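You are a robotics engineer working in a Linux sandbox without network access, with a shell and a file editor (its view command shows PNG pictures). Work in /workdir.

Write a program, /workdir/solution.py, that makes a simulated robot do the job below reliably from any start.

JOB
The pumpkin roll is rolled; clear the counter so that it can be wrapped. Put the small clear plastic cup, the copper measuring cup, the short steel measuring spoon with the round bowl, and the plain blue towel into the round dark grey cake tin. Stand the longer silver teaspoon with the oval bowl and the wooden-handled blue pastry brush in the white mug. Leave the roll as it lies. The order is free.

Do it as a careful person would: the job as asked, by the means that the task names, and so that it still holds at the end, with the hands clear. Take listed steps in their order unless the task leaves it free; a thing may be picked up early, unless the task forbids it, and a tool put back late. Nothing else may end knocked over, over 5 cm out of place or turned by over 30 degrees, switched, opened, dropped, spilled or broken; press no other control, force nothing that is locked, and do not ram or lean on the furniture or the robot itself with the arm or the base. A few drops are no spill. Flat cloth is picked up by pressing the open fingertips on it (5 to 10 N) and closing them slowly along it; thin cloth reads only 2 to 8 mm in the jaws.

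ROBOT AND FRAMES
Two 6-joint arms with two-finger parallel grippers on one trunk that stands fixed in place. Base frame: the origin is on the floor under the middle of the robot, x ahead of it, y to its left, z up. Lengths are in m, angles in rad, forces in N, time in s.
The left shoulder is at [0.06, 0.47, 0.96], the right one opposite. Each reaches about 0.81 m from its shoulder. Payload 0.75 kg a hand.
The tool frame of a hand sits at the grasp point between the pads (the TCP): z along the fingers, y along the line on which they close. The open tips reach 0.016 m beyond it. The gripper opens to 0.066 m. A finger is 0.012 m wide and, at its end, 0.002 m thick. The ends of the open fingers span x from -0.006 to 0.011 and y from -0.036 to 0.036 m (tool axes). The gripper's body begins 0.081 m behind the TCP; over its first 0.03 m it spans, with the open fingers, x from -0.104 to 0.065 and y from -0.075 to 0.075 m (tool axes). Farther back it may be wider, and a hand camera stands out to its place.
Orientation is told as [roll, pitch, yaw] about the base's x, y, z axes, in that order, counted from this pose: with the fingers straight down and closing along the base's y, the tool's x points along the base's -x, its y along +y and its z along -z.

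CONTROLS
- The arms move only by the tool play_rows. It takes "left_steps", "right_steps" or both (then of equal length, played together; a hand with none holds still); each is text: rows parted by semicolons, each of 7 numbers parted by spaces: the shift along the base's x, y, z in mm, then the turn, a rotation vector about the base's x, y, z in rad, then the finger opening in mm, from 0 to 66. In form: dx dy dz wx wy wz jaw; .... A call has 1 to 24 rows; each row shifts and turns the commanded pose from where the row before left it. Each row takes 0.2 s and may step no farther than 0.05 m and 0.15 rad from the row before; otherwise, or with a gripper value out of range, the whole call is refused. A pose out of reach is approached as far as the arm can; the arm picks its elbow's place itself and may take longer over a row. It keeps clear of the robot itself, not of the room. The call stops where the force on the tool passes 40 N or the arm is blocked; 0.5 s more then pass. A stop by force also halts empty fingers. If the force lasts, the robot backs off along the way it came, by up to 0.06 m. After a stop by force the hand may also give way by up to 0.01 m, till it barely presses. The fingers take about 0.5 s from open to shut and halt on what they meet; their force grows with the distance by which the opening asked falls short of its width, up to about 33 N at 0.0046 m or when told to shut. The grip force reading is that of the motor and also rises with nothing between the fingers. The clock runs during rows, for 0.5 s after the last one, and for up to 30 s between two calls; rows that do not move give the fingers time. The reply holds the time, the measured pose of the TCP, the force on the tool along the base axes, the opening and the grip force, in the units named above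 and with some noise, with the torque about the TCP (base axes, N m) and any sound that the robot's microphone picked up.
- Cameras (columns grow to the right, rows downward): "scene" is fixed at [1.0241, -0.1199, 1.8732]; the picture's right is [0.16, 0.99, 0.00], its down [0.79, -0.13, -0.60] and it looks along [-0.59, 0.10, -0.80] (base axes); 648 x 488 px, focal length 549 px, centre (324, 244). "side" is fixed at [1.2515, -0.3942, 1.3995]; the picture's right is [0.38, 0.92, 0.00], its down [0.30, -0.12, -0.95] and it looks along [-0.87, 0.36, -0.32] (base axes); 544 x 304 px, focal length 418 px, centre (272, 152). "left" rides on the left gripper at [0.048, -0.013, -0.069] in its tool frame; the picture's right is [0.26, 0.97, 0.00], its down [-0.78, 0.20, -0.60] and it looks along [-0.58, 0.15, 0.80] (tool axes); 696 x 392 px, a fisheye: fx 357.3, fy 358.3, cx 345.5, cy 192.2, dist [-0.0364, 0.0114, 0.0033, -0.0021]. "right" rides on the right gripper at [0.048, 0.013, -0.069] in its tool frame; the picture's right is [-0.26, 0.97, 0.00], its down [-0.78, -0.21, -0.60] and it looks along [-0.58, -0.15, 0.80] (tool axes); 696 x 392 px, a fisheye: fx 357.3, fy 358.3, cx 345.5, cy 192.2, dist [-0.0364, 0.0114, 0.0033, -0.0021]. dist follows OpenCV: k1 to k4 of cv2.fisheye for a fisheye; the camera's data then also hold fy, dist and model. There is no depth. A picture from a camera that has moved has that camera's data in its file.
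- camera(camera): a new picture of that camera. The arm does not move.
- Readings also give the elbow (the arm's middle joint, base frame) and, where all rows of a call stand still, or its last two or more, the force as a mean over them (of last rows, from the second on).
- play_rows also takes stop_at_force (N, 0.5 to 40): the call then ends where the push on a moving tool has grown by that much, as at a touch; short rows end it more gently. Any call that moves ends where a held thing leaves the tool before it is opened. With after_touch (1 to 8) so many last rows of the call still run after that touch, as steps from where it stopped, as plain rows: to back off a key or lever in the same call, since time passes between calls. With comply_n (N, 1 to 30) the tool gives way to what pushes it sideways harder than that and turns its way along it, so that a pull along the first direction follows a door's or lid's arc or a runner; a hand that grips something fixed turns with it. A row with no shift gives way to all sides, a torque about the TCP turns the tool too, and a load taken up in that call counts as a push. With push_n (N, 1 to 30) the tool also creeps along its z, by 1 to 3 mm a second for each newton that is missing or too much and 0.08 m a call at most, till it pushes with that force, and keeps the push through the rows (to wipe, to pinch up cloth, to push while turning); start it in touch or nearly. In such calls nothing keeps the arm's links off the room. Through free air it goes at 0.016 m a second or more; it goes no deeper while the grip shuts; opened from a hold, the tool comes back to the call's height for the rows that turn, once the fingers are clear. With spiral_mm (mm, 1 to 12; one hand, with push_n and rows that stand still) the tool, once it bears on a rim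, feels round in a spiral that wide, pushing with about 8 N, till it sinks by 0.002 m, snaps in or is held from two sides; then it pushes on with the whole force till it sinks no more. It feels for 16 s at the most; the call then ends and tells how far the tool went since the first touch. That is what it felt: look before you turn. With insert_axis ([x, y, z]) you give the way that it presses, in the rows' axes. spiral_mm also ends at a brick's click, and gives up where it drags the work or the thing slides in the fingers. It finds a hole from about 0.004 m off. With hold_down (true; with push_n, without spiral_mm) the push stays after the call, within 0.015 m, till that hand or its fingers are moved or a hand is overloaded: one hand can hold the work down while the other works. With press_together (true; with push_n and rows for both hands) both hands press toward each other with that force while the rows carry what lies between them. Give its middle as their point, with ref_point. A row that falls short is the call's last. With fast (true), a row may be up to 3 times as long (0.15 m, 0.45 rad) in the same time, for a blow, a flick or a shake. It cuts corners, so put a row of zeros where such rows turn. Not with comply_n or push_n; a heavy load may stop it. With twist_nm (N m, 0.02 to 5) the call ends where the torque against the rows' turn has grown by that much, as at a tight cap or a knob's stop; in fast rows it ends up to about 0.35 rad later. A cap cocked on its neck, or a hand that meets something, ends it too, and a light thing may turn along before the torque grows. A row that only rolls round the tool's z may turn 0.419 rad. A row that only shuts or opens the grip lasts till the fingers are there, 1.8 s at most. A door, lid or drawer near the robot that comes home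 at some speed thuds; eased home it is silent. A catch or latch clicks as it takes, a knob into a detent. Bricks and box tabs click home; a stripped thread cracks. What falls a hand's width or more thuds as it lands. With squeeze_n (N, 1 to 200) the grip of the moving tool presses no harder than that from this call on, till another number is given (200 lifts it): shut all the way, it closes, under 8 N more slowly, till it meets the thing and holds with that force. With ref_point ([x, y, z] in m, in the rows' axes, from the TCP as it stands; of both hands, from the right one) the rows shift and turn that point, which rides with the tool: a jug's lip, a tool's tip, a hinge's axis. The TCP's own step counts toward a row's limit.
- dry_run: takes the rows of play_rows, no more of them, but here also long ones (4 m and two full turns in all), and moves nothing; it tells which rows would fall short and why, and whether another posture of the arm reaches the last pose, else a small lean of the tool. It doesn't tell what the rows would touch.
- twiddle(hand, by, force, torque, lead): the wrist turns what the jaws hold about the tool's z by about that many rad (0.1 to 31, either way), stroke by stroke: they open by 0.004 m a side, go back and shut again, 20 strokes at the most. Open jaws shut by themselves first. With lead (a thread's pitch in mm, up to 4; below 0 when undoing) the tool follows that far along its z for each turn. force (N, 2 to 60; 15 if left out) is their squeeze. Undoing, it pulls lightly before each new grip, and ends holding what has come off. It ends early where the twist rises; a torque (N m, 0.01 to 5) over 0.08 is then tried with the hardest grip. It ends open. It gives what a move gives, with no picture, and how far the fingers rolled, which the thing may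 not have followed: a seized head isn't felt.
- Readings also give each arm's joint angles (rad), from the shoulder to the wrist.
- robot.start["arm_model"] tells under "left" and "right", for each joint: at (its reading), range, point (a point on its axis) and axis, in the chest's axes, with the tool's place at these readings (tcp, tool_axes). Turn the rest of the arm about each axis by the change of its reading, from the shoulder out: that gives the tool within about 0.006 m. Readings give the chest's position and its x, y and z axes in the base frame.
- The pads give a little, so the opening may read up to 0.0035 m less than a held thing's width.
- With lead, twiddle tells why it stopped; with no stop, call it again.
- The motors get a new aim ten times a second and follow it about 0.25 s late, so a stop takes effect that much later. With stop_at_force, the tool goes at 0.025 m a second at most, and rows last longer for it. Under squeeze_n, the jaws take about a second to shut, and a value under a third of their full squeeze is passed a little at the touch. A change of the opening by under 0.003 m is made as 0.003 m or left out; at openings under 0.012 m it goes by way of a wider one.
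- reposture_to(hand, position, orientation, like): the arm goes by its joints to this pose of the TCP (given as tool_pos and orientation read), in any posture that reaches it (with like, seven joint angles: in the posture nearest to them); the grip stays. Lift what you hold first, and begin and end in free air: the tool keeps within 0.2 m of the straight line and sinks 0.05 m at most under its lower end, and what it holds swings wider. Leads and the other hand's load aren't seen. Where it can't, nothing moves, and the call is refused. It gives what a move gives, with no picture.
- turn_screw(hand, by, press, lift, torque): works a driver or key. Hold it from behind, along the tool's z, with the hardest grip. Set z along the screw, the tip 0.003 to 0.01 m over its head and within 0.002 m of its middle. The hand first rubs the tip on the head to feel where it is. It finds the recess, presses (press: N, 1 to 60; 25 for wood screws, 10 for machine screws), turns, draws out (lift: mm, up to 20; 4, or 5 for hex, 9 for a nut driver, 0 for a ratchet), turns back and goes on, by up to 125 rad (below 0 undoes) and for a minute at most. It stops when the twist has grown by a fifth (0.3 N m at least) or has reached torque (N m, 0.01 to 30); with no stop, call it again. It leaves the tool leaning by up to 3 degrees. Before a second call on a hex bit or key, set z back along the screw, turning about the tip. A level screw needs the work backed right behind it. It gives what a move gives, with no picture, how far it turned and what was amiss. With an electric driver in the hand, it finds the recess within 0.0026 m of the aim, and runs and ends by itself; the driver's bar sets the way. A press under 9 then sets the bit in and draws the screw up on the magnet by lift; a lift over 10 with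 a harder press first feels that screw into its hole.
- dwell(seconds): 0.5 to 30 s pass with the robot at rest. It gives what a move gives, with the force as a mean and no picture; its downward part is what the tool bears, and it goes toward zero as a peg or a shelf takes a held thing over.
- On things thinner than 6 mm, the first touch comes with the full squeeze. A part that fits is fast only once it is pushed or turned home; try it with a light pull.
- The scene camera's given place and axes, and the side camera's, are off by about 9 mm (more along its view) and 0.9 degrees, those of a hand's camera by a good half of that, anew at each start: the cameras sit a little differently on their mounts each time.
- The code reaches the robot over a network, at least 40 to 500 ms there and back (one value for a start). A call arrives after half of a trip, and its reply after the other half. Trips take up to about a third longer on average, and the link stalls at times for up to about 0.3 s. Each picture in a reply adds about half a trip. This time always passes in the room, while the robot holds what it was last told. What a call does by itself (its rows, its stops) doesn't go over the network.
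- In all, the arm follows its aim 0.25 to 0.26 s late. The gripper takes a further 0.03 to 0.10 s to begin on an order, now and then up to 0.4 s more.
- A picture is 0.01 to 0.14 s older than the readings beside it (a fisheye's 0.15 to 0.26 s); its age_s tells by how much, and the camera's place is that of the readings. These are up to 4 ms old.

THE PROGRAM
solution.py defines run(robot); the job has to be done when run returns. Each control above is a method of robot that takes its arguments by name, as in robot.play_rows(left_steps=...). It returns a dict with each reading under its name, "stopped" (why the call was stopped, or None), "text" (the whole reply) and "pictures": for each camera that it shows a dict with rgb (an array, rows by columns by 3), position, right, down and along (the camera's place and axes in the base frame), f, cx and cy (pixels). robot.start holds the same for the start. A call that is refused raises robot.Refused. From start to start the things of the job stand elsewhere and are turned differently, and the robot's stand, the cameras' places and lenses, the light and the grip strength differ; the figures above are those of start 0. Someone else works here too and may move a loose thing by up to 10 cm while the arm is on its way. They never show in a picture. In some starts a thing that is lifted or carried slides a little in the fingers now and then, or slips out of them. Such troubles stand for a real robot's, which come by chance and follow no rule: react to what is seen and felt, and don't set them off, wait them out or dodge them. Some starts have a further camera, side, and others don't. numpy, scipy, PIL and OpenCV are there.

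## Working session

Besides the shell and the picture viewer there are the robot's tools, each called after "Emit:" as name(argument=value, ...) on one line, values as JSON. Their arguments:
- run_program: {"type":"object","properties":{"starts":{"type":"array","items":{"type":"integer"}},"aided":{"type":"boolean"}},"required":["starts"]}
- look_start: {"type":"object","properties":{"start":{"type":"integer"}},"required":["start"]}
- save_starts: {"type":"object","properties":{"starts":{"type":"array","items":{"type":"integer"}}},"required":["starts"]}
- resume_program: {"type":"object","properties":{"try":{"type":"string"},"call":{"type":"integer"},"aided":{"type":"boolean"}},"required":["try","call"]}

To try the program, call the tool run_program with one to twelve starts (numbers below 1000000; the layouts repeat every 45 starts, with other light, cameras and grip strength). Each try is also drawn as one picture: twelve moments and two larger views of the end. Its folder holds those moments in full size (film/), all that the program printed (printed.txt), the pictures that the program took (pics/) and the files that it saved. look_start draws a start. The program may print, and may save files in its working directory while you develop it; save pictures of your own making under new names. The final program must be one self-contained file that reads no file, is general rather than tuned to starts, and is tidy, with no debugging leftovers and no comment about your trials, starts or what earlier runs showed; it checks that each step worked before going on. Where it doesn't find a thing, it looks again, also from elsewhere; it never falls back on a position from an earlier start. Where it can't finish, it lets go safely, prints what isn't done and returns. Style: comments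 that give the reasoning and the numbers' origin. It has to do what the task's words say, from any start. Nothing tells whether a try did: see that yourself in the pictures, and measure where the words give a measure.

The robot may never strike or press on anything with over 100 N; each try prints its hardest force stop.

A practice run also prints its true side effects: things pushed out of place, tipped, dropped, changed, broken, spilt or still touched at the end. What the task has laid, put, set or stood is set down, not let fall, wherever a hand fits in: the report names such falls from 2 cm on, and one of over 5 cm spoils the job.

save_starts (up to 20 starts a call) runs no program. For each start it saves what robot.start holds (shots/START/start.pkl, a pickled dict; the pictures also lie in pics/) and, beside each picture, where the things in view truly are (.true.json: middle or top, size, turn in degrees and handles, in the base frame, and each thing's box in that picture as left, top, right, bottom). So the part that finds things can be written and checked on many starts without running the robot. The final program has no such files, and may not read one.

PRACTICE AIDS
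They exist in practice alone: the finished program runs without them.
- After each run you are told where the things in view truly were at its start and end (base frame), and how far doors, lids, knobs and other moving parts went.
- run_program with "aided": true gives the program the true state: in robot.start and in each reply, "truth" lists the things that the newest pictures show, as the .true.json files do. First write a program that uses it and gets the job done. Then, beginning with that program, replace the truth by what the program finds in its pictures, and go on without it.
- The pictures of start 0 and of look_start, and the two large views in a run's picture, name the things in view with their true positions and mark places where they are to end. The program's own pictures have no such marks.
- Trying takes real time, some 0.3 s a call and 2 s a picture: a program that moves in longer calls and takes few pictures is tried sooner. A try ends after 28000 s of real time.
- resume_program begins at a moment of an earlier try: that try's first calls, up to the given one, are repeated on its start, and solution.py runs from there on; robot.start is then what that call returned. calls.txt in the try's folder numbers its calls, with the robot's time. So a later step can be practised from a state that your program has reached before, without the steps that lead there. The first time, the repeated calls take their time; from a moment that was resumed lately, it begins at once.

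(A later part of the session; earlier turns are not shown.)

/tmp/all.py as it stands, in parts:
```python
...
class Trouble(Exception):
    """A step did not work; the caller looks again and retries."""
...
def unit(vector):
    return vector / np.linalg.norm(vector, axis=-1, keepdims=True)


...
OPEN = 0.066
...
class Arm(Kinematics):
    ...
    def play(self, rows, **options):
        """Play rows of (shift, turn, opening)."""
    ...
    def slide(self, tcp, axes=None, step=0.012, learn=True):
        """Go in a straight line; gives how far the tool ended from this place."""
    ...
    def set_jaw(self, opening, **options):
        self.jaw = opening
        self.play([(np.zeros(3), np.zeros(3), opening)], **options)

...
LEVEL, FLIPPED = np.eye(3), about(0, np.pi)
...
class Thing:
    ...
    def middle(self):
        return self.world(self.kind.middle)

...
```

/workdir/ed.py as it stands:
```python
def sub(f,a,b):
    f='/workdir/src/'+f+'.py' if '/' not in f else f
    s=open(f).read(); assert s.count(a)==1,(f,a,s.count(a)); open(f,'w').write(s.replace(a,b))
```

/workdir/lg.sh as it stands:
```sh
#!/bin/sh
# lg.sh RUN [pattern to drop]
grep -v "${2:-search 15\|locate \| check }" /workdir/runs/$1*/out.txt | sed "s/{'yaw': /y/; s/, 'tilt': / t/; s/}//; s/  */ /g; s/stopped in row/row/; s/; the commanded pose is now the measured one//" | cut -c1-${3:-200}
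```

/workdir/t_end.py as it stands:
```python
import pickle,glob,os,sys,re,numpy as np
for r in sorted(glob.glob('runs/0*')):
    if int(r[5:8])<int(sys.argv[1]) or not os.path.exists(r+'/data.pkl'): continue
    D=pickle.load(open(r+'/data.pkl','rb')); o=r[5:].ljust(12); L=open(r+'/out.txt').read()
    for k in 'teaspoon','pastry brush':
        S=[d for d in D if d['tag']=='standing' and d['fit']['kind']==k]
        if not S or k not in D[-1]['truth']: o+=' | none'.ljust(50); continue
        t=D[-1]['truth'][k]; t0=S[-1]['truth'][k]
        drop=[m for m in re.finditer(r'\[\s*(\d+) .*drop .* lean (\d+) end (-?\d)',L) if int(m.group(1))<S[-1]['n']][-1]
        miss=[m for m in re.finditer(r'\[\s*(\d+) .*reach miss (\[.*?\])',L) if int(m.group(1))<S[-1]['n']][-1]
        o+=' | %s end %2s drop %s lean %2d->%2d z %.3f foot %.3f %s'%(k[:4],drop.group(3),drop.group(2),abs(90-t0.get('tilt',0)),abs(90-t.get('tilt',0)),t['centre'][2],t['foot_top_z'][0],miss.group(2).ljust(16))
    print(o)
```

```bash
cd /workdir && python - <<'E'
from ed import sub
sub('i_plan', """    # bears on its very rim: the tips' lowest corners go down on the counter, abreast of its middle.
""", """    # bears on its very rim: the tips' lowest corners go down on the counter abreast of its middle.
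    # If it does squirt, let that be toward the robot: they go a millimetre farther.
""")
sub('i_plan', """    corner = (tips * weight).sum(1) / weight.sum(1)
""", """    corner = (tips * weight).sum(1) / weight.sum(1) - 0.0015 * axes[..., 2]
""")
sub('f_things', """ flat handle.
    They `squeeze` it with so many newtons as they close, and once it is off the counter.\"\"\"

    def __init__(self, name, *parts, rests=(LEVEL,), grips=(), squeeze=(200, 200)):""", """ flat handle.\"\"\"

    def __init__(self, name, *parts, rests=(LEVEL,), grips=(), squeeze=200):""")
sub('f_things', "squeeze=(8, 8))", "squeeze=8)")
sub('f_things', "squeeze=(5, 18))", "squeeze=5)")
sub('k_job', "arm.set_jaw(0, squeeze_n=kind.squeeze[0])", "arm.set_jaw(0, squeeze_n=kind.squeeze)")
sub('k_job', """        if kind.squeeze[1] > kind.squeeze[0]:       # 10 mm up, where a poor grip gives way harmlessly
            arm.slide(way.tcp + 0.014 * unit(way.back), way.axes, 0.008)
            arm.play([(np.zeros(3), np.zeros(3), 0)] * 4, squeeze_n=kind.squeeze[1])
""", "")
sub('k_job', """                raise Trouble('the fingers missed the %s' % kind.name)
""", """                raise Trouble('the fingers missed the %s' % kind.name)
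            # Just off the counter the grip is made firm. A good one gives by up to 2.3 mm.
            first = arm.opening
            arm.slide(way.tcp + 0.014 * unit(way.back), way.axes, 0.008)
            arm.play([(*STILL, 0)] * 4, squeeze_n=max(kind.squeeze, 16))
            if arm.opening < first - 0.0025:
                raise Trouble('the %s slides in the fingers' % kind.name)
""")
sub('k_job', """        still = np.zeros(3), np.zeros(3)
        arm.play([(*still, OPEN)] * (24 if on_tin else 8), push_n=7)
        arm.play([(*still, jaw) for""", """        arm.play([(*STILL, OPEN)] * (24 if on_tin else 8), push_n=7)
        arm.play([(*STILL, jaw) for""")
sub('e_arm', "self.play([(np.zeros(3), np.zeros(3), opening)], **options)", "self.play([(*STILL, opening)], **options)")
sub('e_arm', """# ---------------------------------------------------------------- moving an arm

""", """# ---------------------------------------------------------------- moving an arm

STILL = np.zeros(3), np.zeros(3)        # a row's shift and turn


""")
E
python t_fall.py 27; python t_end.py 26; ./lg.sh 027_start23 'search \| check \|locate ' 170 | sed -n '/stow teaspoon/,/audit/p'
```

```text
027_start0   teas mugerr [-2.  1.] put foot [-8. 16.] top [-18.  10.] | true foot [-6. 12.] top [ -8. -21.] z 912 | fit foot [-3. 10.] top [-13. -30.]
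027_start0   past mugerr [-2.  1.] put foot [15.  4.] top [ 6. -8.] | true foot [26.  6.] top [-17.  -7.] z 920 | fit foot [22.  8.] top [-19.  -8.]
027_start20  teas mugerr [ 0. -4.] put foot [ 8. -1.] top [17. -5.] | true foot [14. -1.] top [ 34. -10.] z 916 | fit foot [18. -7.] top [ 36. -13.]
027_start20  past mugerr [ 0. -4.] put foot [-10.   3.] top [7. 2.] | true foot [-15.   2.] top [ 27. -12.] z 921 | fit foot [-16.  -5.] top [ 21. -11.]
027_start23  teas mugerr [-1. -1.] put foot [-10.   4.] top [-17.   8.] | true foot [-11.   5.] top [-18.   7.] z 917 | fit foot [-4. 11.] top [-12.  10.]
027_start23  past mugerr [-0. -1.] put foot [ 3. -8.] top [16. -5.] | true foot [ 18. -17.] top [-22.  19.] z 920 | fit foot [  3. -11.] top [-17.  19.]
027_start24  teas mugerr [-0. -0.] put foot [-5. 18.] top [-17.   7.] | true foot [-6. 14.] top [ -9. -23.] z 912 | fit foot [-7. 12.] top [-14. -32.]
027_start24  past mugerr [-0. -0.] put foot [1. 4.] top [-8.  2.] | true foot [23. 12.] top [-18.  -7.] z 920 | fit foot [ 9. -4.] top [-23. -10.]
027_start30  teas mugerr [ 7. -4.] put foot [-10.  -2.] top [-22. -12.] | true foot [-10.  -5.] top [-29. -19.] z 917 | fit foot [-7. -6.] top [-26. -17.]
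027_start30  past mugerr [ 7. -4.] put foot [8. 3.] top [-12. -10.] | true foot [17.  5.] top [-18. -16.] z 920 | fit foot [16. 13.] top [-18.  -9.]
027_start32  teas mugerr [-2.  3.] put foot [10. -5.] top [20. -9.] | true foot [10.  0.] top [ 30. -10.] z 916 | fit foot [17. -7.] top [ 35. -15.]
027_start32  past mugerr [-2.  3.] put foot [-12.  -1.] top [-2.  6.] | true foot [-15.  11.] top [ 21. -11.] z 919 | fit foot [-8.  8.] top [ 24. -13.]
027_start36  teas mugerr [4. 7.] put foot [-8.  1.] top [-20.  -7.] | true foot [-10.   5.] top [-33.  -5.] z 918 | fit foot [-11.  -2.] top [-32.  -7.]
027_start36  past mugerr [4. 7.] put foot [-2.  2.] top [-14.  -6.] | true foot [2. 7.] top [-30.  -0.] z 920 | fit foot [-4.  6.] top [-32.  -3.]
026_start0   | teas end  1 drop 14 lean 26->26 z 0.978 foot 0.912 [-0.4 -0.4 -0.9] | none                                           
026_start12  | teas end  1 drop 13 lean  2-> 2 z 0.985 foot 0.914 [ 0.5 -1.1  0.5] | past end  1 drop 8 lean 15->15 z 1.018 foot 0.917 [ 0.4 -1.2 -0.7]
026_start18  | teas end  1 drop 8 lean 16->16 z 0.984 foot 0.914 [-0.1 -0.4 -0.9] | past end  1 drop 6 lean 16->16 z 1.018 foot 0.917 [ 0.9 -1.4 -0.8]
026_start27  | teas end  1 drop 9 lean 17->16 z 0.983 foot 0.914 [ 0.   0.5 -2. ] | past end  1 drop 6 lean 17->17 z 1.017 foot 0.917 [ 0.4 -0.8 -1.2]
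026_start29  | teas end  1 drop 8 lean 17->18 z 0.982 foot 0.913 [-0.3  0.8  0.7] | past end  1 drop 13 lean  0-> 0 z 1.020 foot 0.917 [ 0.4  0.8 -1.2]
026_start30  | teas end  1 drop 17 lean 27->38 z 0.974 foot 0.914 [-0.5  0.5 -3.3] | past end  1 drop 13 lean 43->43 z 1.022 foot 0.943 [-2.1 -2.6 30. ]
027_start0   | teas end  1 drop 7 lean 20->24 z 0.978 foot 0.910 [ 1.   0.7 -1.1] | past end  1 drop 9 lean 28->28 z 1.011 foot 0.917 [-0.6  1.3  1.6]
027_start20  | teas end  1 drop 6 lean 14->21 z 0.981 foot 0.913 [ 0.3 -0.7  0. ] | past end  1 drop 11 lean 28->28 z 1.012 foot 0.917 [0.1 0.3 0.8]   
027_start23  | teas end  1 drop 5 lean  5->28 z 0.977 foot 0.912 [0.7 0.3 0.8]    | past end  1 drop 9 lean 32->32 z 1.007 foot 0.917 [1.5 3.  8.8]   
027_start24  | teas end  1 drop 10 lean 22-> 5 z 0.978 foot 0.910 [ 1.5  0.3 -2.6] | past end  1 drop 6 lean 28->28 z 1.011 foot 0.917 [-0.4 -0.  -1. ]
027_start30  | teas end  1 drop 10 lean 15->24 z 0.982 foot 0.915 [-0.9  0.8 -3.8] | past end  1 drop 16 lean 25->25 z 1.013 foot 0.917 [ 0.2 -0.4 -0.7]
027_start32  | teas end  1 drop 7 lean 14->19 z 0.982 foot 0.914 [-0.3 -0.7 -0.9] | past end  1 drop 7 lean 26->26 z 1.012 foot 0.917 [ 0.3 -0.2 -2. ]
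027_start36  | teas end  1 drop 9 lean 16->13 z 0.984 foot 0.915 [-0.3  1.   0.8] | past end  1 drop 10 lean 21->21 z 1.016 foot 0.917 [ 0.2  0.1 -1. ]
[140 329s] === stow teaspoon
[147 341s] direct 2.6 ('left', 'tilt 14 roll 0 cost 0.5 open 27', 'x 0.080', 'drop', 'tilt 82 roll 0 cost 2.2 open 31') 1s
[154 357s] reach miss [0.6 1.1 0.4] turn [ 0.1 -0.4 0. ] F [ 4.6 -3.6 10.1]
[155 359s] shut opening 6.7 grip 33.0
[156 361s] lifted opening 6.7
[156 361s] drop tilt 81 roll 0 cost 2.1 open 31 [ 536.2 -26.2 1025.9] lean 5 end 1
[161 374s] drop tilt 81 roll 0 cost 2.1 open 31 [ 536.2 -26.2 1025.9] lean 5 end 1
[165 380s] in hand teaspoon [ 553.8 -32.9 1046.8] sc 0.38 seen 1.01 shift [ 0. -0. -0.] turn [ 0. 0. -0.] TRUE@165 [ 550. -30. 1094.] y-23.0 t96 0s
[169 389s] reach miss [0.7 0.3 0.8] turn [-0.1 -0.2 -0.2] F [ 1.3 -0.2 5.3]
[169 389s] let go at opening 6.7
[175 397s] standing teaspoon [559.4 -27.7 939.9] sc 0.26 seen 0.71 [554.6 -27.6 982.2] TRUE@175 [550. -31. 987.] y-18.0 t95 1s
[175 397s] === stow pastry brush
[183 416s] direct 4.9 ('left', 'tilt 1 roll 0 cost 0.6 open 38', 'x 0.080', 'drop', 'tilt 84 roll 5 cost 4.3 open 41') 3s
[190 434s] reach miss [-0.5 0.4 1.8] turn [-0.1 -0.2 -0.2] F [ 2.6 -2.9 6. ]
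[191 436s] shut opening 17.7 grip 32.9
[192 438s] lifted opening 17.7
[192 438s] drop tilt 81 roll 2 cost 3.5 open 41 [ 567. -46.7 1031.6] lean 7 end 1
[198 452s] drop tilt 81 roll 2 cost 3.5 open 41 [ 567. -46.7 1031.6] lean 7 end 1
[202 463s] in hand pastry brush [ 568.5 -47. 1052.3] sc 0.38 seen 0.71 shift [ 0. 0. -0.] turn [-0. 0. -0.] TRUE@202 [ 571. -56. 1123.] y98.0 t83 0s
[205 471s] reach miss [-3.2 -2. 37.6] turn [-2.6 -0.3 -0.5] F [ 11. -10.7 13.4]
[206 475s] PRINT something is in the way of the pastry brush
[209 492s] drop tilt 83 roll 2 cost 5.2 open 41 [ 563.1 -38.6 1031.5] lean 5 end 1
[215 505s] drop tilt 84 roll 4 cost 5.2 open 41 [ 561.6 -37.7 1031.3] lean 5 end 1
[220 520s] in hand pastry brush [ 569.1 -40.2 1048.5] sc 0.51 seen 0.96 shift [ 2.3 -0. -0.2] turn [-0. 0.9 0. ] TRUE@220 [ 567. -48. 1121.] y72.0 t85 0s
[223 528s] reach miss [-0.4 1.7 37.9] turn [-2.6 0.1 0.3] F [ 7. -5.9 13.4]
[224 532s] PRINT something is in the way of the pastry brush
[227 545s] drop tilt 83 roll 3 cost 8.7 open 41 [ 556.1 -36.1 1031.4] lean 5 end 1
[233 559s] drop tilt 82 roll 3 cost 8.5 open 41 [ 557.3 -38.6 1031.4] lean 6 end 1
[237 567s] in hand pastry brush [ 563.3 -39.2 1049.1] sc 0.43 seen 1.01 shift [-0. 0. -0.] turn [0. 0. 0.] TRUE@237 [ 564. -49. 1123.] y84.0 t84 0s
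[240 575s] reach miss [-1.9 -0. 36.4] turn [-2.2 -0.4 0. ] F [ 0.2 -3.3 12.2]
[248 596s] reach miss [-0.2 0.3 -0.8] turn [0.4 0.2 0.1] F [ 9. -10.6 15. ]
[248 596s] let go at opening 17.5
[250 601s] PRINT something is in the way of the pastry brush
[250 601s] let go at opening 38.6
[251 603s] === stow pastry brush
[258 614s] direct 8.7 ('left', 'tilt 10 roll 0 cost 0.5 open 38', 'x 0.110', 'drop', 'tilt 89 roll -4 cost 8.2 open 41') 3s
[266 639s] reach miss [-0.9 -1. 0.7] turn [0.2 0.1 0. ] F [ 1. -2.6 7.2]
[267 640s] shut opening 15.8 grip 33.3
[268 643s] lifted opening 15.8
[268 643s] drop tilt 92 roll -5 cost 5.2 open 41 [ 562.8 -53. 1054.8] lean 9 end 1
[274 660s] drop tilt 92 roll -5 cost 5.2 open 41 [ 562.8 -53. 1054.8] lean 9 end 1
[279 672s] in hand pastry brush [ 568.4 -46.4 1051.9] sc 0.47 seen 0.73 shift [-0. -0. 0.] turn [-0. 0. -0.] TRUE@279 [ 566. -59. 1127.] y69.0 t82 0s
[283 682s] reach miss [-4.3 -1.1 19.8] turn [-2.3 -0.2 -0.6] F [ 1.2 -2.2 12. ]
[284 686s] PRINT something is in the way of the pastry brush
[287 701s] drop tilt 91 roll -5 cost 8.6 open 41 [ 559.1 -50. 1054.6] lean 10 end 1
[293 718s] drop tilt 91 roll -2 cost 7.8 open 41 [ 559.6 -49.4 1055.2] lean 8 end 1
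[297 727s] in hand pastry brush [ 559.9 -43.3 1055.1] sc 0.52 seen 1.00 shift [ 0. -0. 0.] turn [-0. 0. -0.] TRUE@297 [ 562. -55. 1127.] y91.0 t82 0s
[300 735s] reach miss [-2.6 -0.4 32.3] turn [-1.2 -1.2 -0.2] F [ 0.3 -2.1 10.8]
[301 739s] PRINT something is in the way of the pastry brush
[304 754s] drop tilt 92 roll 2 cost 8.7 open 41 [ 580.1 -39.8 1055.3] lean 8 end 1
[309 765s] drop tilt 92 roll 4 cost 8.3 open 41 [ 581.3 -36.7 1054.9] lean 9 end 1
[313 772s] in hand pastry brush [ 572.8 -45.7 1054. ] sc 0.46 seen 1.10 shift [-0. -0. 0.] turn [-0. 0. 0.] TRUE@313 [ 586. -43. 1128.] y-167.0 t83 0s
[317 781s] reach miss [1.5 3. 8.8] turn [-1.9 -0. 0.3] F [ 3. -3.2 8.9]
[317 781s] let go at opening 15.6
[323 790s] standing pastry brush [563.4 -40.8 942. ] sc 0.17 seen 0.40 [550.2 -22.3 993.5] TRUE@323 [ 544. -18. 1007.] y-42.0 t122 2s
[323 790s] === audit
```

```bash
cd /workdir && ls && wc -l src/* && ./build.sh && cat build.sh
```

```text
__pycache__
build.sh
common.py
dev.py
doreg.py
ed.py
exp
final_v1.py
fitk.py
geo.py
lg.sh
lint.py
mkexp.sh
mont.py
out.txt
pics
reg.py
rp.py
runs
shots
solution.py
src
src_v1
src_v2
src_v3
src_v4
src_v5
start0
t_bench.py
t_bl.py
t_c2.py
t_c3.py
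t_c4.py
t_cal.py
t_close.py
t_clut.py
t_col.py
t_cups.py
t_dbg.py
t_drag.py
t_end.py
t_fall.py
t_find.py
t_hand.py
t_hand2.py
t_hand3.py
t_hd.py
t_hd2.py
t_map.py
t_mc.py
t_moves.py
t_plan.py
t_ref.py
t_ref2.py
t_ref3.py
t_rel.py
t_route.py
t_rp1.py
t_shape.py
t_slab.py
t_st.py
t_st2.py
t_st3.py
t_st4.py
t_stat.py
t_surv.py
t_tea.py
t_tin.py
t_tin2.py
t_tin3.py
t_tin4.py
t_tw.py
t_v.py
t_x.py
tab.py
vw.py
    84 src/a_head.py
    80 src/b_kin.py
   267 src/c_cam.py
    38 src/d_hand.py
   142 src/e_arm.py
   174 src/f_things.py
   313 src/g_see.py
   133 src/h_route.py
   310 src/i_plan.py
   257 src/j_watch.py
   318 src/k_job.py
  2116 total
2200 solution.py
#!/bin/sh
cd /workdir; if [ "$1" = final ]; then cat src/[a-z]_*.py > solution.py; else cat src/[a-z]_*.py exp/dbg.py > solution.py; fi
python -m py_compile solution.py && (python -m pyflakes solution.py 2>/dev/null; wc -l solution.py)
```

```bash
cd /workdir && cat src/k_job.py
```

```text
# ---------------------------------------------------------------- the job

class Job(Kitchen):
    """The steps of the job. Each checks its own outcome and raises Trouble if it did not work."""

    def confirm(self, views):
        """Before a hand comes down: someone may have moved a thing while it was on its way."""
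        if not self.check(views):
            raise Trouble('no longer in its place: ' + ', '.join(kind.name for kind in self.lost))

    def reach(self, arm, way):
        """From the hover to the end of the way; gives how far from there the tool stops. Halts take
        out the joints' lag, and show a snag before the soft arm presses on it with over 20 N."""
        for halt in np.arange(0.015, np.linalg.norm(way.back) - 0.02, 0.03)[::-1]:
            if arm.slide(way.tcp + halt * unit(way.back), way.axes, 0.015) @ unit(way.back) > 0.012:
                return arm.pose(arm.q)[0] - way.tcp
        return arm.slide(way.tcp, way.axes, 0.006, learn=False)

    def take(self, arm, grip, thing):
        kind = thing.kind
        self.park(but=arm)
        arm.set_jaw(grip.opening, squeeze_n=200)
        self.move(arm, grip.q[-1])
        self.confirm([self.picture(arm), self.scene()])
        way = copy.copy(grip)
        way.tcp = grip.tcp + self.things[kind].world((grip.point - thing.position) @ thing.axes) - grip.point
        try:
            miss = self.reach(arm, way)
            if np.linalg.norm(miss) > 0.008:
                raise Trouble('the fingers did not get to the %s' % kind.name)
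            arm.set_jaw(0, squeeze_n=kind.squeeze)
            # The pads give by up to 3.5 mm, and a tapered thing is taken a little lower or higher.
            if not max(grip.width - 0.014, 0.003) < arm.opening < grip.width + 0.008:
                raise Trouble('the fingers missed the %s' % kind.name)
            # Just off the counter the grip is made firm. A good one gives by up to 2.3 mm.
            first = arm.opening
            arm.slide(way.tcp + 0.014 * unit(way.back), way.axes, 0.008)
            arm.play([(*STILL, 0)] * 4, squeeze_n=max(kind.squeeze, 16))
            if arm.opening < first - 0.0025:
                raise Trouble('the %s slides in the fingers' % kind.name)
        except Trouble:
            arm.set_jaw(grip.opening)
            arm.slide(way.tcp + way.back, way.axes)
            raise
        # The fingers centre the thing between them, but it keeps its place along the pads.
        miss -= way.axes[:, 1] * (miss @ way.axes[:, 1])
        arm.held = self.things.pop(kind).seen_from(way.tcp + miss, way.axes)
        arm.slide(way.tcp + way.back, way.axes)
        if not arm.holds():
            raise Trouble('the %s has slipped out' % kind.name)

    def open_hand(self, arm, opening=OPEN):
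        """What was in the fingers has yet to be looked for, below where they are."""
        if arm.held and arm.held.kind is not TOWEL:
            thing = arm.held.carried(*arm.pose(arm.q))
            self.things[thing.kind] = Thing.lying(thing.kind, thing.middle, np.arctan2(*thing.axes[1::-1, 0]))
            self.lost.add(thing.kind)
        arm.held = None
        arm.set_jaw(opening, squeeze_n=200)

    def set_down(self, arm, way):
        """From the hover: lower the load and let go of it."""
        short, kind = self.reach(arm, way)[2], arm.held.kind
        if not arm.holds():
            raise Trouble('the %s has slipped out' % kind.name)
        # It has come down on something. The next try avoids that spot, and is less particular.
        if short > 0.012 + 0.008 * len(self.snags):
            cloud = arm.held.carried(*arm.pose(arm.q)).cloud
            self.snags.append(Field(cloud[np.argsort(cloud[:, 2])[:4]], 0.002, 0.002))
            arm.slide(way.tcp + way.back, way.axes)
            raise Trouble('something is in the way of the %s' % kind.name)
        self.snags = []
        self.open_hand(arm, way.opening)

    def lay_down(self, arm, grip, thing, targets):
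        """Lay the held thing, which lay as `thing`, on the first of the targets that can be reached."""
        room = self.room()
        for target in targets:
            ways = appraise(arm, onto_counter(grip.alone(), thing, target), room, arm.held.cloud).best(1)
            if len(ways):
                way = ways[0]
                self.move(arm, way.q[-1])
                self.confirm([self.scene()])
                self.set_down(arm, way)
                self.things[thing.kind] = target
                self.lost.discard(thing.kind)
                arm.slide(way.tcp + way.back, way.axes)
                return
        raise NoWay('no place to lay the %s down' % thing.kind.name)

    def plan_drop(self, arm, grip, like):
        home = self.home(arm.held.kind)
        drop = drops(arm, arm.held, grip, home, self.room(arm), like=like)
        if drop is None:
            raise NoWay('no way into the %s with this grip' % home.kind.name)
        return drop

    def settle(self, kind, seen):
        """Take a thing as stowed if it was seen in its home."""
        if seen is None:
            raise Trouble('the %s is not seen in the %s' % (kind.name, HOME[kind].name))
        self.things[kind] = seen
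        self.lost.discard(kind)
        self.stowed.add(kind)

    def put_in_tin(self, arm, grip, drop):
        kind = arm.held.kind
        drop = self.plan_drop(arm, grip, drop)
        self.move(arm, drop.q[-1])
        self.confirm([self.scene()])
        self.set_down(arm, drop)
        arm.slide(drop.tcp + drop.back, drop.axes, 0.015)
        arm.set_jaw(OPEN)
        self.settle(kind, self.search_tin(kind, self.look(self.things[kind].cloud[:20], 1)))

    def put_in_mug(self, arm, grip, drop):
        """The other hand's camera stands by, and pictures from before show what is new in its view:
        first how the utensil sits in the fingers, then whether it stands in the mug."""
        held = arm.held
        watcher = next(other for other in self.arms if other is not arm)

        def watch(loads=False):
            return ([] if watcher.parked else [self.picture(watcher, loads)]) + [self.scene(loads)]

        def news():
            return [changes(a, b, self.things[MUG]) for a, b in zip(before, watch())]

        drop = self.plan_drop(arm, grip, drop)
        self.move(arm, arm.solve(drop.tcp + drop.back - WITHDRAW * drop.axes[:, 2], drop.axes))
        spots = np.vstack([held.carried(*arm.pose(drop.q[i])).cloud[:12] for i in (1, -1)])
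        room = self.room(watcher, postures=drop.q[::2])
        for distance in 0.22, 0.32:
            with suppress(NoWay):
                self.move(watcher, best_view(watcher, spots[spots[:, 2] > MUG_RIM], [], room, distance))
                break
        before = watch(loads=True)
        self.confirm(before)
        try:
            for _ in range(4):
                drop = self.plan_drop(arm, grip, drop)
                self.move(arm, drop.q[-1])
                seen = fit_held(held, *arm.pose(arm.q), news()).seen_from(*arm.pose(arm.q))
                if np.linalg.norm(seen.cloud - held.cloud, axis=1).max() < 0.006:   # twice the fit's error
                    break
                arm.held = held = seen
            self.set_down(arm, drop)
        except Trouble as trouble:
            if arm.holds():
                raise
            print(trouble)      # from here it may well have slipped into the mug
            self.open_hand(arm, drop.opening)
        tcp, axes = arm.pose(arm.q)
        arm.slide(tcp - WITHDRAW * axes[:, 2], axes, 0.008)
        arm.set_jaw(OPEN)
        self.settle(held.kind, fit_standing(held.carried(drop.tcp, drop.axes), self.things[MUG], news()))

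    def deliver(self, arm, action):
        """Do something with the load; after trouble, go back, look what has changed and retry."""
        raised = arm.q - (0, 0.1, 0, 0, 0, 0)
        for tries_left in 2, 1, 0:
            try:
                self.park()
                return action()
            except Trouble as trouble:
                if not (tries_left and arm.holds()):
                    raise
                print(trouble)
            self.park()
            self.move(arm, raised, urgent=True)
            self.catch_up()

    def stow(self, kind):
        """Take a thing to its home, or to a place from which the way there is easier."""
        self.locate(kind)
        self.catch_up()
        home = self.home(kind)
        thing, room = self.things[kind], self.room(without=kind)
        if home.kind is TIN and self.in_tin(kind):
            return self.settle(kind, thing)
        cost, arm, grip, drop = direct_plan(self.arms, thing, home, room)
        action = partial(self.put_in_tin if home.kind is TIN else self.put_in_mug, arm, grip, drop)
        for taker in within_reach(self.arms, home):
            if cost > AWKWARD:
                self.park()
                detour, *relay = relay_plan(self.arms, taker, thing, home, room, self.worktop(thing))
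                if detour + 2 < cost:       # one grip more is a risk of its own
                    cost, (arm, grip, target) = detour + 2, relay
                    action = partial(self.lay_down, arm, grip, thing, [target])
        if arm is None:
            raise NoWay('no way to take the %s to the %s' % (kind.name, home.kind.name))
        self.take(arm, grip, thing)
        try:
            self.deliver(arm, action)
        except Trouble:
            if arm.holds():
                places = free_places(thing, self.worktop(thing), self.room())
                places = places[np.argsort(places.cost + 10 * apart(places.spot, thing.middle)
                                           + np.abs(wrap(places.yaw - thing.yaw)))[:200]]
                targets = [Thing.lying(kind, *pose, thing.rest) for pose in zip(places.spot, places.yaw)]
                self.deliver(arm, partial(self.lay_down, arm, grip, thing, [thing] + targets))
            raise

    def easiest(self, arms, options, what):
        """The arm that does one of these the most easily, and its way."""
        ways = [(arm, appraise(arm, options, self.room()).best(1)) for arm in arms]
        ways = [(arm, way[0]) for arm, way in ways if len(way)]
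        if not ways:
            raise NoWay('no way to ' + what)
        return min(ways, key=lambda pair: pair[1].cost)

    def stow_towel(self):
        self.locate_towel()
        self.catch_up()
        on_tin = self.towel[0, 2] > TOP     # the fingers then feel their way down from the rim
        arm, pinch = self.easiest(self.arms, pinches(self.towel), 'take the towel')
        self.park(but=arm)
        arm.set_jaw(OPEN, squeeze_n=200)
        self.move(arm, pinch.q[-1])
        views = [self.picture(arm), self.scene()]
        self.confirm(views)
        if not (on_tin or towel_lies(self.towel, views, self.others())):
            raise Trouble('no longer in its place: towel')
        arm.slide(pinch.tcp, pinch.axes)
        # As the task tells: press with 5 to 10 N, and close slowly along the cloth.
        arm.play([(*STILL, OPEN)] * (24 if on_tin else 8), push_n=7)
        arm.play([(*STILL, jaw) for jaw in np.r_[OPEN, np.linspace(OPEN, 0, 17), 0, 0, 0, 0]], push_n=7)
        arm.jaw, arm.aim = 0, None
        arm.held = Thing(TOWEL, np.zeros(3), LEVEL)
        arm.slide(pinch.tcp + pinch.back, pinch.axes, 0.015)
        if not arm.holds():
            raise Trouble('the fingers did not get hold of the towel')
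        arm.follow([arm.q - (0, 0.12, 0, 0, 0, 0)], 0.02)
        self.deliver(arm, partial(self.put_towel, arm))

    def put_towel(self, arm):
        tin = self.home(TOWEL)
        _, drop = self.easiest([arm], towel_drops(tin), 'lower the towel into the tin')
        self.move(arm, drop.q[-1])
        self.confirm([self.scene()])
        self.set_down(arm, drop)
        arm.slide(drop.tcp + drop.back, drop.axes, 0.02)
        arm.set_jaw(OPEN)
        views = self.look(tin.middle + circle(0.04, TIN_INSIDE), 1, 0.24)
        self.towel = find_towel(views, self.others(*set(self.things) - {BRUSH}), TIN_RIM)
        # Seen at the rim's height, no more than 5 square centimetres may lie beyond the rim.
        if self.towel is None or (apart(self.towel, tin.middle) > TIN_INSIDE + 0.015).sum() > 125:
            raise Trouble('the towel is not all in the tin')
        self.stowed.add(TOWEL)

    def audit(self):
        """Look over the counter once more for whatever counts as stowed."""
        self.park()
        scene = self.scene()
        self.check([scene])
        self.catch_up()
        for kind in self.stowed - {TOWEL}:
            for suspect in self.candidates(kind, [scene], self.others() + self.sway())[:1]:
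                if suspect.score > 0.22:
                    found = self.candidates(kind, self.look(suspect.cloud[:20]), self.others(), suspect.middle)
                    if found and sure(found[0]):
                        print('the %s lies on the counter' % kind.name)
                        self.stowed.discard(kind)
                        self.note(found[0])

    def free_hands(self):
        """After trouble. A load is first lowered for as long as there is room below it."""
        for arm in self.arms:
            if arm.holds():
                if arm.held.kind is TOWEL:      # it folds up as it comes down
                    arm.held = None
                tcp, axes = arm.pose(arm.q)
                q = arm.solve(tcp - np.arange(0, 0.4, 0.004)[:, None] * UP, axes)
                free = (self.room(arm).whole_gap(arm, q) > 0.004) & (slack(q) > -0.05)
                with suppress(Trouble):
                    arm.follow(q[:max(free.argmin(), 1)], 0.012, learn=False)
            if arm.held or arm.jaw < OPEN:
                self.open_hand(arm)

    def attempt(self, step, *kinds):
        """Try a step, and leave the hands free whatever comes of it; tells whether trying it
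        again at once makes sense."""
        try:
            step(*kinds)
        except Exception as trouble:        # a refused call or a failed fit must not end the job
            print(trouble)
            with suppress(Trouble, self.robot.Refused):
                self.free_hands()
            return not isinstance(trouble, NoWay)
        return True

    def persist(self, kind, step):
        for _ in range(5):
            if kind in self.stowed or not self.attempt(step):
                break

    def work(self):
        """The cups go first, which makes room for the rest, and the tall brush after the teaspoon.
        What cannot be done at its turn may become possible when the others are gone. The towel
        comes last, since it hides what is in the tin."""
        self.survey()
        for _ in range(3):
            for kind in HOME:
                self.persist(kind, partial(self.stow, kind))
            self.attempt(self.audit)
            if self.stowed >= set(HOME):
                break
        for _ in range(2):
            self.persist(TOWEL, self.stow_towel)


def run(robot):
    job = Job(robot)
    job.attempt(job.work)
    job.attempt(job.park)
    left = [kind.name for kind in (*HOME, TOWEL) if kind not in job.stowed]
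    print('Not put away: ' + ', '.join(left) if left else 'The counter is cleared.')
```

```bash
cd /workdir && cat src/a_head.py src/b_kin.py src/d_hand.py src/e_arm.py
```

```text
"""Clear the counter: two cups, the measuring spoon and the towel go into the cake tin,
the teaspoon and the pastry brush are stood in the mug.

Lengths are in m, angles in rad; a pose is a pair (position, rotation matrix).
"""
import copy
from contextlib import suppress
from functools import cached_property, partial

import cv2
import numpy as np
from scipy.ndimage import distance_transform_edt, map_coordinates
from scipy.spatial.transform import Rotation

TOP = 0.91                      # height of a standard counter; the calibration takes up the rest
UP = np.array([0.0, 0.0, 1.0])
DOWN = np.diag([-1.0, 1.0, -1.0])   # tool axes at roll = pitch = yaw = 0
RANDOM = np.random.default_rng(0)


class Trouble(Exception):
    """A step did not work; the caller looks again and retries."""


class NoWay(Trouble):
    """Nothing has moved, for no fitting move was found."""


# ---------------------------------------------------------------- geometry

def rot(vector):
    return Rotation.from_rotvec(vector).as_matrix()


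def rotvec(matrix):
    return Rotation.from_matrix(matrix).as_rotvec()


def about(axis, angle):
    """Rotations about x, y or z (axis 0, 1, 2) for an array of angles."""
    angle = np.asarray(angle, float)
    i, j = (axis + 1) % 3, (axis + 2) % 3
    m = np.zeros(angle.shape + (3, 3))
    m[..., axis, axis] = 1
    m[..., i, i] = m[..., j, j] = np.cos(angle)
    m[..., j, i] = np.sin(angle)
    m[..., i, j] = -m[..., j, i]
    return m


def apply(matrix, vector):
    return np.einsum('...ij,...j->...i', matrix, vector)


def inverse(matrix):
    return np.swapaxes(matrix, -1, -2)


def unit(vector):
    return vector / np.linalg.norm(vector, axis=-1, keepdims=True)


def apart(a, b):
    """Seen from above."""
    return np.linalg.norm((a - b)[..., :2], axis=-1)


def heading(angle):
    angle = np.asarray(angle, float)
    return np.stack([np.cos(angle), np.sin(angle), np.zeros(angle.shape)], -1)


def wrap(angle):
    return (angle + np.pi) % (2 * np.pi) - np.pi


def tool_axes(azimuth, tilt, roll=0.0):
    """Fingers leaning from straight down by `tilt` toward `azimuth`, rolled about themselves."""
    return about(2, azimuth) @ about(1, -np.asarray(tilt)) @ about(2, roll) @ DOWN


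def combinations(*lists):
    return [a.ravel() for a in np.meshgrid(*lists, indexing='ij')]


# ---------------------------------------------------------------- kinematics

# Links and joint ranges, as robot.start["arm_model"] tells them.
UPPER_ARM, FOREARM, HAND = 0.3059, 0.300, 0.1997
CRANK = 0.1963                  # the elbow lies this far off the upper arm's zero direction
SHOULDER = {'left': np.array([0.06, 0.47, 0.96]), 'right': np.array([0.06, -0.47, 0.96])}
MIRROR = {'left': np.array([-1.0, 1, 1, -1, 1, -1]), 'right': np.ones(6)}
# Inside the true ranges by 0.1 rad; the elbow and the wrist also stay 0.3 rad from straight,
# where the arm's own solver could switch to another posture.
LOW = np.array([-2.0, -1.7, CRANK + 0.3, -2.2, 0.3, -2.95])
HIGH = np.array([2.0, 1.12, 3.0, 2.2, 2.1, 2.95])


def forward(q):
    """Elbow, wrist and TCP from the shoulder, and the tool's axes, for arrays of joint angles."""
    waist = about(2, q[..., 0])
    forearm = waist @ about(1, q[..., 1] + q[..., 2])
    axes = forearm @ about(2, q[..., 3]) @ about(1, q[..., 4]) @ about(2, q[..., 5])
    elbow = UPPER_ARM * (waist @ about(1, q[..., 1] + CRANK))[..., 2]
    wrist = elbow + FOREARM * forearm[..., 2]
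    return elbow, wrist, wrist + HAND * axes[..., 2], axes


def backward(tcp, axes):
    """Elbow-up joint angles for TCPs given from the shoulder; out of reach the elbow is straight."""
    x, y, z = np.moveaxis(tcp - HAND * axes[..., 2], -1, 0)
    cosine = (x * x + y * y + z * z - UPPER_ARM ** 2 - FOREARM ** 2) / (2 * UPPER_ARM * FOREARM)
    bend = np.arccos(np.clip(cosine, -1, 1))
    waist = np.arctan2(y, x)
    lean = (np.arctan2(np.hypot(x, y), z)
            - np.arctan2(FOREARM * np.sin(bend), UPPER_ARM + FOREARM * np.cos(bend)))
    m = inverse(about(2, waist) @ about(1, lean + bend)) @ axes
    return np.stack([waist, lean - CRANK, bend + CRANK, np.arctan2(m[..., 1, 2], m[..., 0, 2]),
                     np.arccos(np.clip(m[..., 2, 2], -1, 1)),
                     np.arctan2(m[..., 2, 1], -m[..., 2, 0])], -1)


def slack(q):
    """How far the tightest joint is from its limit; negative where the pose is out of reach."""
    return np.minimum(q - LOW, HIGH - q).min(-1)


class Kinematics:
    """Where an arm truly is. `errors` holds what the calibration finds: six joint offsets,
    shift and turn of the arm's base, shift and turn of the camera on the hand."""

    # Expected sizes: the task names 2 to 6 degrees at the hand (mostly the light wrist joints)
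    # and about 5 mm and half a degree for the camera's mount.
    SPREAD = np.array([.012, .008, .008, .035, .035, .035] + [.002] * 3 + [.007] * 3
                      + [.004] * 3 + [.006] * 3)

    def __init__(self, side):
        self.side = side
        self.errors = np.zeros(18)

    def joints(self, reply):
        return np.array(reply[self.side + '_joint angles'])[[0, 1, 3, 4, 5, 6]] * MIRROR[self.side]

    def nominal(self, q):
        """The tool's pose as the robot itself reckons it."""
        _, _, tcp, axes = forward(q)
        return SHOULDER[self.side] + tcp, axes

    def chain(self, q, errors=None):
        """True elbow, wrist, TCP and tool axes at these joint readings."""
        e = self.errors if errors is None else errors
        base, turn = SHOULDER[self.side] + e[6:9], rot(e[9:12])
        *points, axes = forward(q + e[:6])
        return *(base + point @ turn.T for point in points), turn @ axes

    def pose(self, q):
        return self.chain(q)[2:]

    def solve(self, tcp, axes):
        """Joint readings at which the tool truly has this pose."""
        e = self.errors
        turn = rot(e[9:12])
        return backward((tcp - SHOULDER[self.side] - e[6:9]) @ turn, turn.T @ axes) - e[:6]


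# ---------------------------------------------------------------- the hand's shape

OPEN = 0.066


def box(x, y, z, spacing):
    """Points on the faces of a box."""
    axes = [np.linspace(a, b, int(np.ceil((b - a) / spacing)) + 1) for a, b in (x, y, z)]
    points = np.stack(combinations(*axes), -1)
    return points[((points == points.min(0)) | (points == points.max(0))).any(1)]


# Sections through a finger, measured in pictures of the hand: z, the two edges in x, and the
# inner and outer face in y from the pad.
FINGER = np.array([[.016, -.003, .008, 0, .002], [-.02, -.018, .018, .002, .017],
                   [-.043, -.027, .027, .004, .025], [-.072, -.021, .021, .007, .029]])


def finger_points(opening, heights=(.016, .01, .003, -.005, -.013, -.022, -.032, -.043, -.057)):
    """Points along the edges of both fingers, in tool axes, for one opening or an array of them."""
    z = np.array(heights)
    x0, x1, y0, y1 = (np.interp(-z, -FINGER[:, 0], column) for column in FINGER.T[1:])
    one = np.array([(x, y, z) for x in (x0, (x0 + x1) / 2, x1) for y in (y0, y1)])
    one = one.transpose(2, 0, 1).reshape(-1, 3) + np.multiply.outer(opening, [(0, 0.5, 0)])
    return np.concatenate([one, one * (1, -1, 1)], -2)


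def palm_parts(side):
    """The finger rail, the camera, the housing opposite it, its bracket and the motor, in tool
    axes. The points lie close enough that a thin rim cannot slip in between them."""
    y = -.014 if side == 'left' else .014
    camera = [(x, y + dy, z) for x, z in ((.04, -.08), (.055, -.072), (.063, -.081), (.052, -.092), (.03, -.095))
              for dy in (-.008, .008)]
    return [box((-.022, .022), (-.076, .076), (-.107, -.072), .015), np.array(camera),
            box((-.107, -.055), (-.024, .024), (-.14, -.1), .014),
            box((-.045, .024), (-.02, .02), (-.134, -.112), .014),
            box((-.03, .03), (-.03, .03), (-.2, -.14), .02)]

# ---------------------------------------------------------------- moving an arm

STILL = np.zeros(3), np.zeros(3)        # a row's shift and turn


class Arm(Kinematics):
    """Moves the tool to true poses, making up for the lag of the soft joints."""

    # Measured between command and reading: each joint trails by its friction band.
    BAND = np.array([.003, .016, .007, .003, .004, .004])

    def __init__(self, robot, side):
        super().__init__(side)
        self.robot = robot
        self.palm = np.vstack(palm_parts(side))
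        self.jaw = OPEN                 # the opening that is asked for
        self.held = None                # the thing in the fingers, in tool axes
        self.parked = False
        self.aim = None                 # the commanded pose, while it is known
        self.sense = np.zeros(6, int)   # the way each joint last turned
        self.trim = np.zeros((3, 6))    # by sense: what the lag model has lately missed
        self.read(robot.start)
        self.goal = self.q              # where the last move was meant to end
        self.lens = View(robot.start['pictures'][side], self)

    def read(self, reply):
        self.reply = reply
        self.q = self.joints(reply)
        self.opening = reply[self.side + '_opening']

    def lag(self, q, sense):
        """By how much the command has to lead; the arm's weight sags shoulder and elbow."""
        elbow, wrist, tcp, _ = forward(q)
        levers = np.array([elbow, wrist, tcp])[:, :2] @ heading(q[0])[:2]
        sag = 0, levers @ (.026, .03, .014), .006, 0, 0, 0
        return self.BAND * sense + self.trim[sense, range(6)] - sag

    def sync(self):
        """Rows are steps from the commanded pose, which a stop leaves unknown: set it anew."""
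        self.sense[:] = 0
        tcp, axes = self.nominal(self.q + self.lag(self.q, self.sense))
        try:
            self.read(self.robot.reposture_to(
                hand=self.side, position=tcp.tolist(), like=list(self.reply[self.side + '_joint angles']),
                orientation=Rotation.from_matrix(axes @ DOWN).as_euler('xyz').tolist()))
        except self.robot.Refused:      # the measured pose is the next best guess
            tcp, axes = self.nominal(self.q)
        self.aim, self.goal = (tcp, axes), self.q

    def play(self, rows, **options):
        """Play rows of (shift, turn, opening)."""
        text = ['%.3f %.3f %.3f %.5f %.5f %.5f %.1f' % (*shift * 1000, *turn, jaw * 1000)
                for shift, turn, jaw in rows]
        for part in np.array_split(text, -(-len(text) // 24)):
            self.read(self.robot.play_rows(**{self.side + '_steps': ';'.join(part)}, **options))
            if self.reply['stopped']:
                self.aim = None
                raise Trouble('the %s arm stopped: %s' % (self.side, self.reply['stopped']))

    def follow(self, path, step=0.035, learn=True):
        """Go through joint waypoints at about `step` a row, easing in and out. Without `learn`
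        the move may end in touch."""
        if self.aim is None:
            self.sync()
        path = densify(np.vstack([self.q, path]))
        tcp, axes = self.nominal(path)
        turns = np.c_[np.linalg.norm(rotvec(axes[1:] @ inverse(axes[:-1])), axis=1), np.diff(path, axis=0)]
        # 0.13 rad of the tool or of a joint count as 35 mm.
        effort = np.maximum(np.linalg.norm(np.diff(tcp, axis=0), axis=1), 0.27 * np.abs(turns).max(1))
        effort = np.r_[0, np.cumsum(effort + 1e-9)]
        speeds = np.r_[0.5, np.ones(int(effort[-1] / step)), 0.6, 0.2]
        rows, turned, run = [], path[0].copy(), np.zeros(6)
        for mark in np.cumsum(speeds) / speeds.sum() * effort[-1]:
            q = np.array([np.interp(mark, effort, joint) for joint in path.T])
            moving = np.abs(q - turned) > 0.0016        # one count of the encoders
            sense = np.where(moving, np.sign(q - turned), self.sense).astype(int)
            run = np.where(sense == self.sense, run, 0) + moving * np.abs(q - turned)
            turned[moving], self.sense = q[moving], sense
            aim = self.nominal(q + self.lag(q, sense))
            shift, turn = aim[0] - self.aim[0], rotvec(aim[1] @ self.aim[1].T)
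            parts = int(max(np.linalg.norm(shift) / 0.049, np.linalg.norm(turn) / 0.148)) + 1
            rows += [(shift / parts, turn / parts, self.jaw)] * parts
            self.aim = aim
        self.goal, self.parked = path[-1], False
        self.play(rows)
        if learn:
            # Joints that were well under way show their true lag.
            missed = np.clip(self.goal - self.q, -0.01, 0.01) * (run > 0.012)
            self.trim[self.sense, range(6)] += 0.6 * missed
            self.trim = np.clip(self.trim, -0.015, 0.015)

    def slide(self, tcp, axes=None, step=0.012, learn=True):
        """Go in a straight line; gives how far the tool ended from this place."""
        here, turned = self.pose(self.q)
        turn = np.zeros(3) if axes is None else rotvec(axes @ turned.T)
        count = int(max(np.linalg.norm(tcp - here) / 0.01, np.linalg.norm(turn) / 0.05)) + 1
        shares = np.arange(1, count + 1)[:, None] / count
        path = self.solve(here + shares * (tcp - here), rot(shares * turn) @ turned)
        self.follow(np.clip(path, LOW - 0.05, HIGH + 0.05), step, learn)
        return self.pose(self.q)[0] - tcp

    def set_jaw(self, opening, **options):
        self.jaw = opening
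        self.play([(*STILL, opening)], **options)

    def holds(self):
        """Empty fingers shut to 0; the towel reads 2 mm or more."""
        return bool(self.held) and self.opening > 0.001 and 'left the tool' not in str(self.reply['stopped'])

    def picture(self, screens=()):
        self.read(self.robot.dwell(seconds=0.8))        # the exposure takes a moment to adapt
        return View(self.robot.camera(camera=self.side)['pictures'][self.side], self, screens)

    def tip(self):
        """Points on the fingers and on what they hold, in tool axes."""
        return np.vstack([finger_points(self.opening)] + ([self.held.cloud[:60]] if self.held else []))

    def hulls(self):
        """Convex clusters of points that enclose the arm as it stands."""
        elbow, wrist, tcp, axes = self.chain(self.q)
        cube = box(*[(-.045, .045)] * 3, 0.09)
        hand = palm_parts(self.side) + np.split(finger_points(self.opening, (.016, -.043, -.072)), 2)
        return ([np.vstack([a + cube, b + cube]) for a, b in
                 ((SHOULDER[self.side], elbow), (elbow, wrist), (wrist, tcp - 0.14 * axes[:, 2]))]
                + [tcp + part @ axes.T for part in hand])

    def field(self, *postures):
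        """Around the arm as it stands, and in these postures too."""
        elbow, wrist, tcp, axes = self.chain(np.array([self.q, *postures]))
        joints = [SHOULDER[self.side] + 0 * tcp, elbow, wrist, tcp - 0.14 * axes[..., 2]]
        links = np.linspace(joints[:-1], joints[1:], 16).reshape(-1, 1, 3) + box(*[(-.03, .03)] * 3, 0.03)
        hand = carried(np.vstack([self.palm, self.tip()]), tcp, axes)
        return Field(np.vstack([*links, *hand]), 0.01, 0.015)


def densify(path, step=0.04):
    """Joint waypoints no more than `step` apart."""
    pieces = [np.linspace(a, b, int(np.abs(b - a).max() / step) + 2)[1:]
              for a, b in zip(path, path[1:])]
    return np.vstack([path[:1], *pieces])
```

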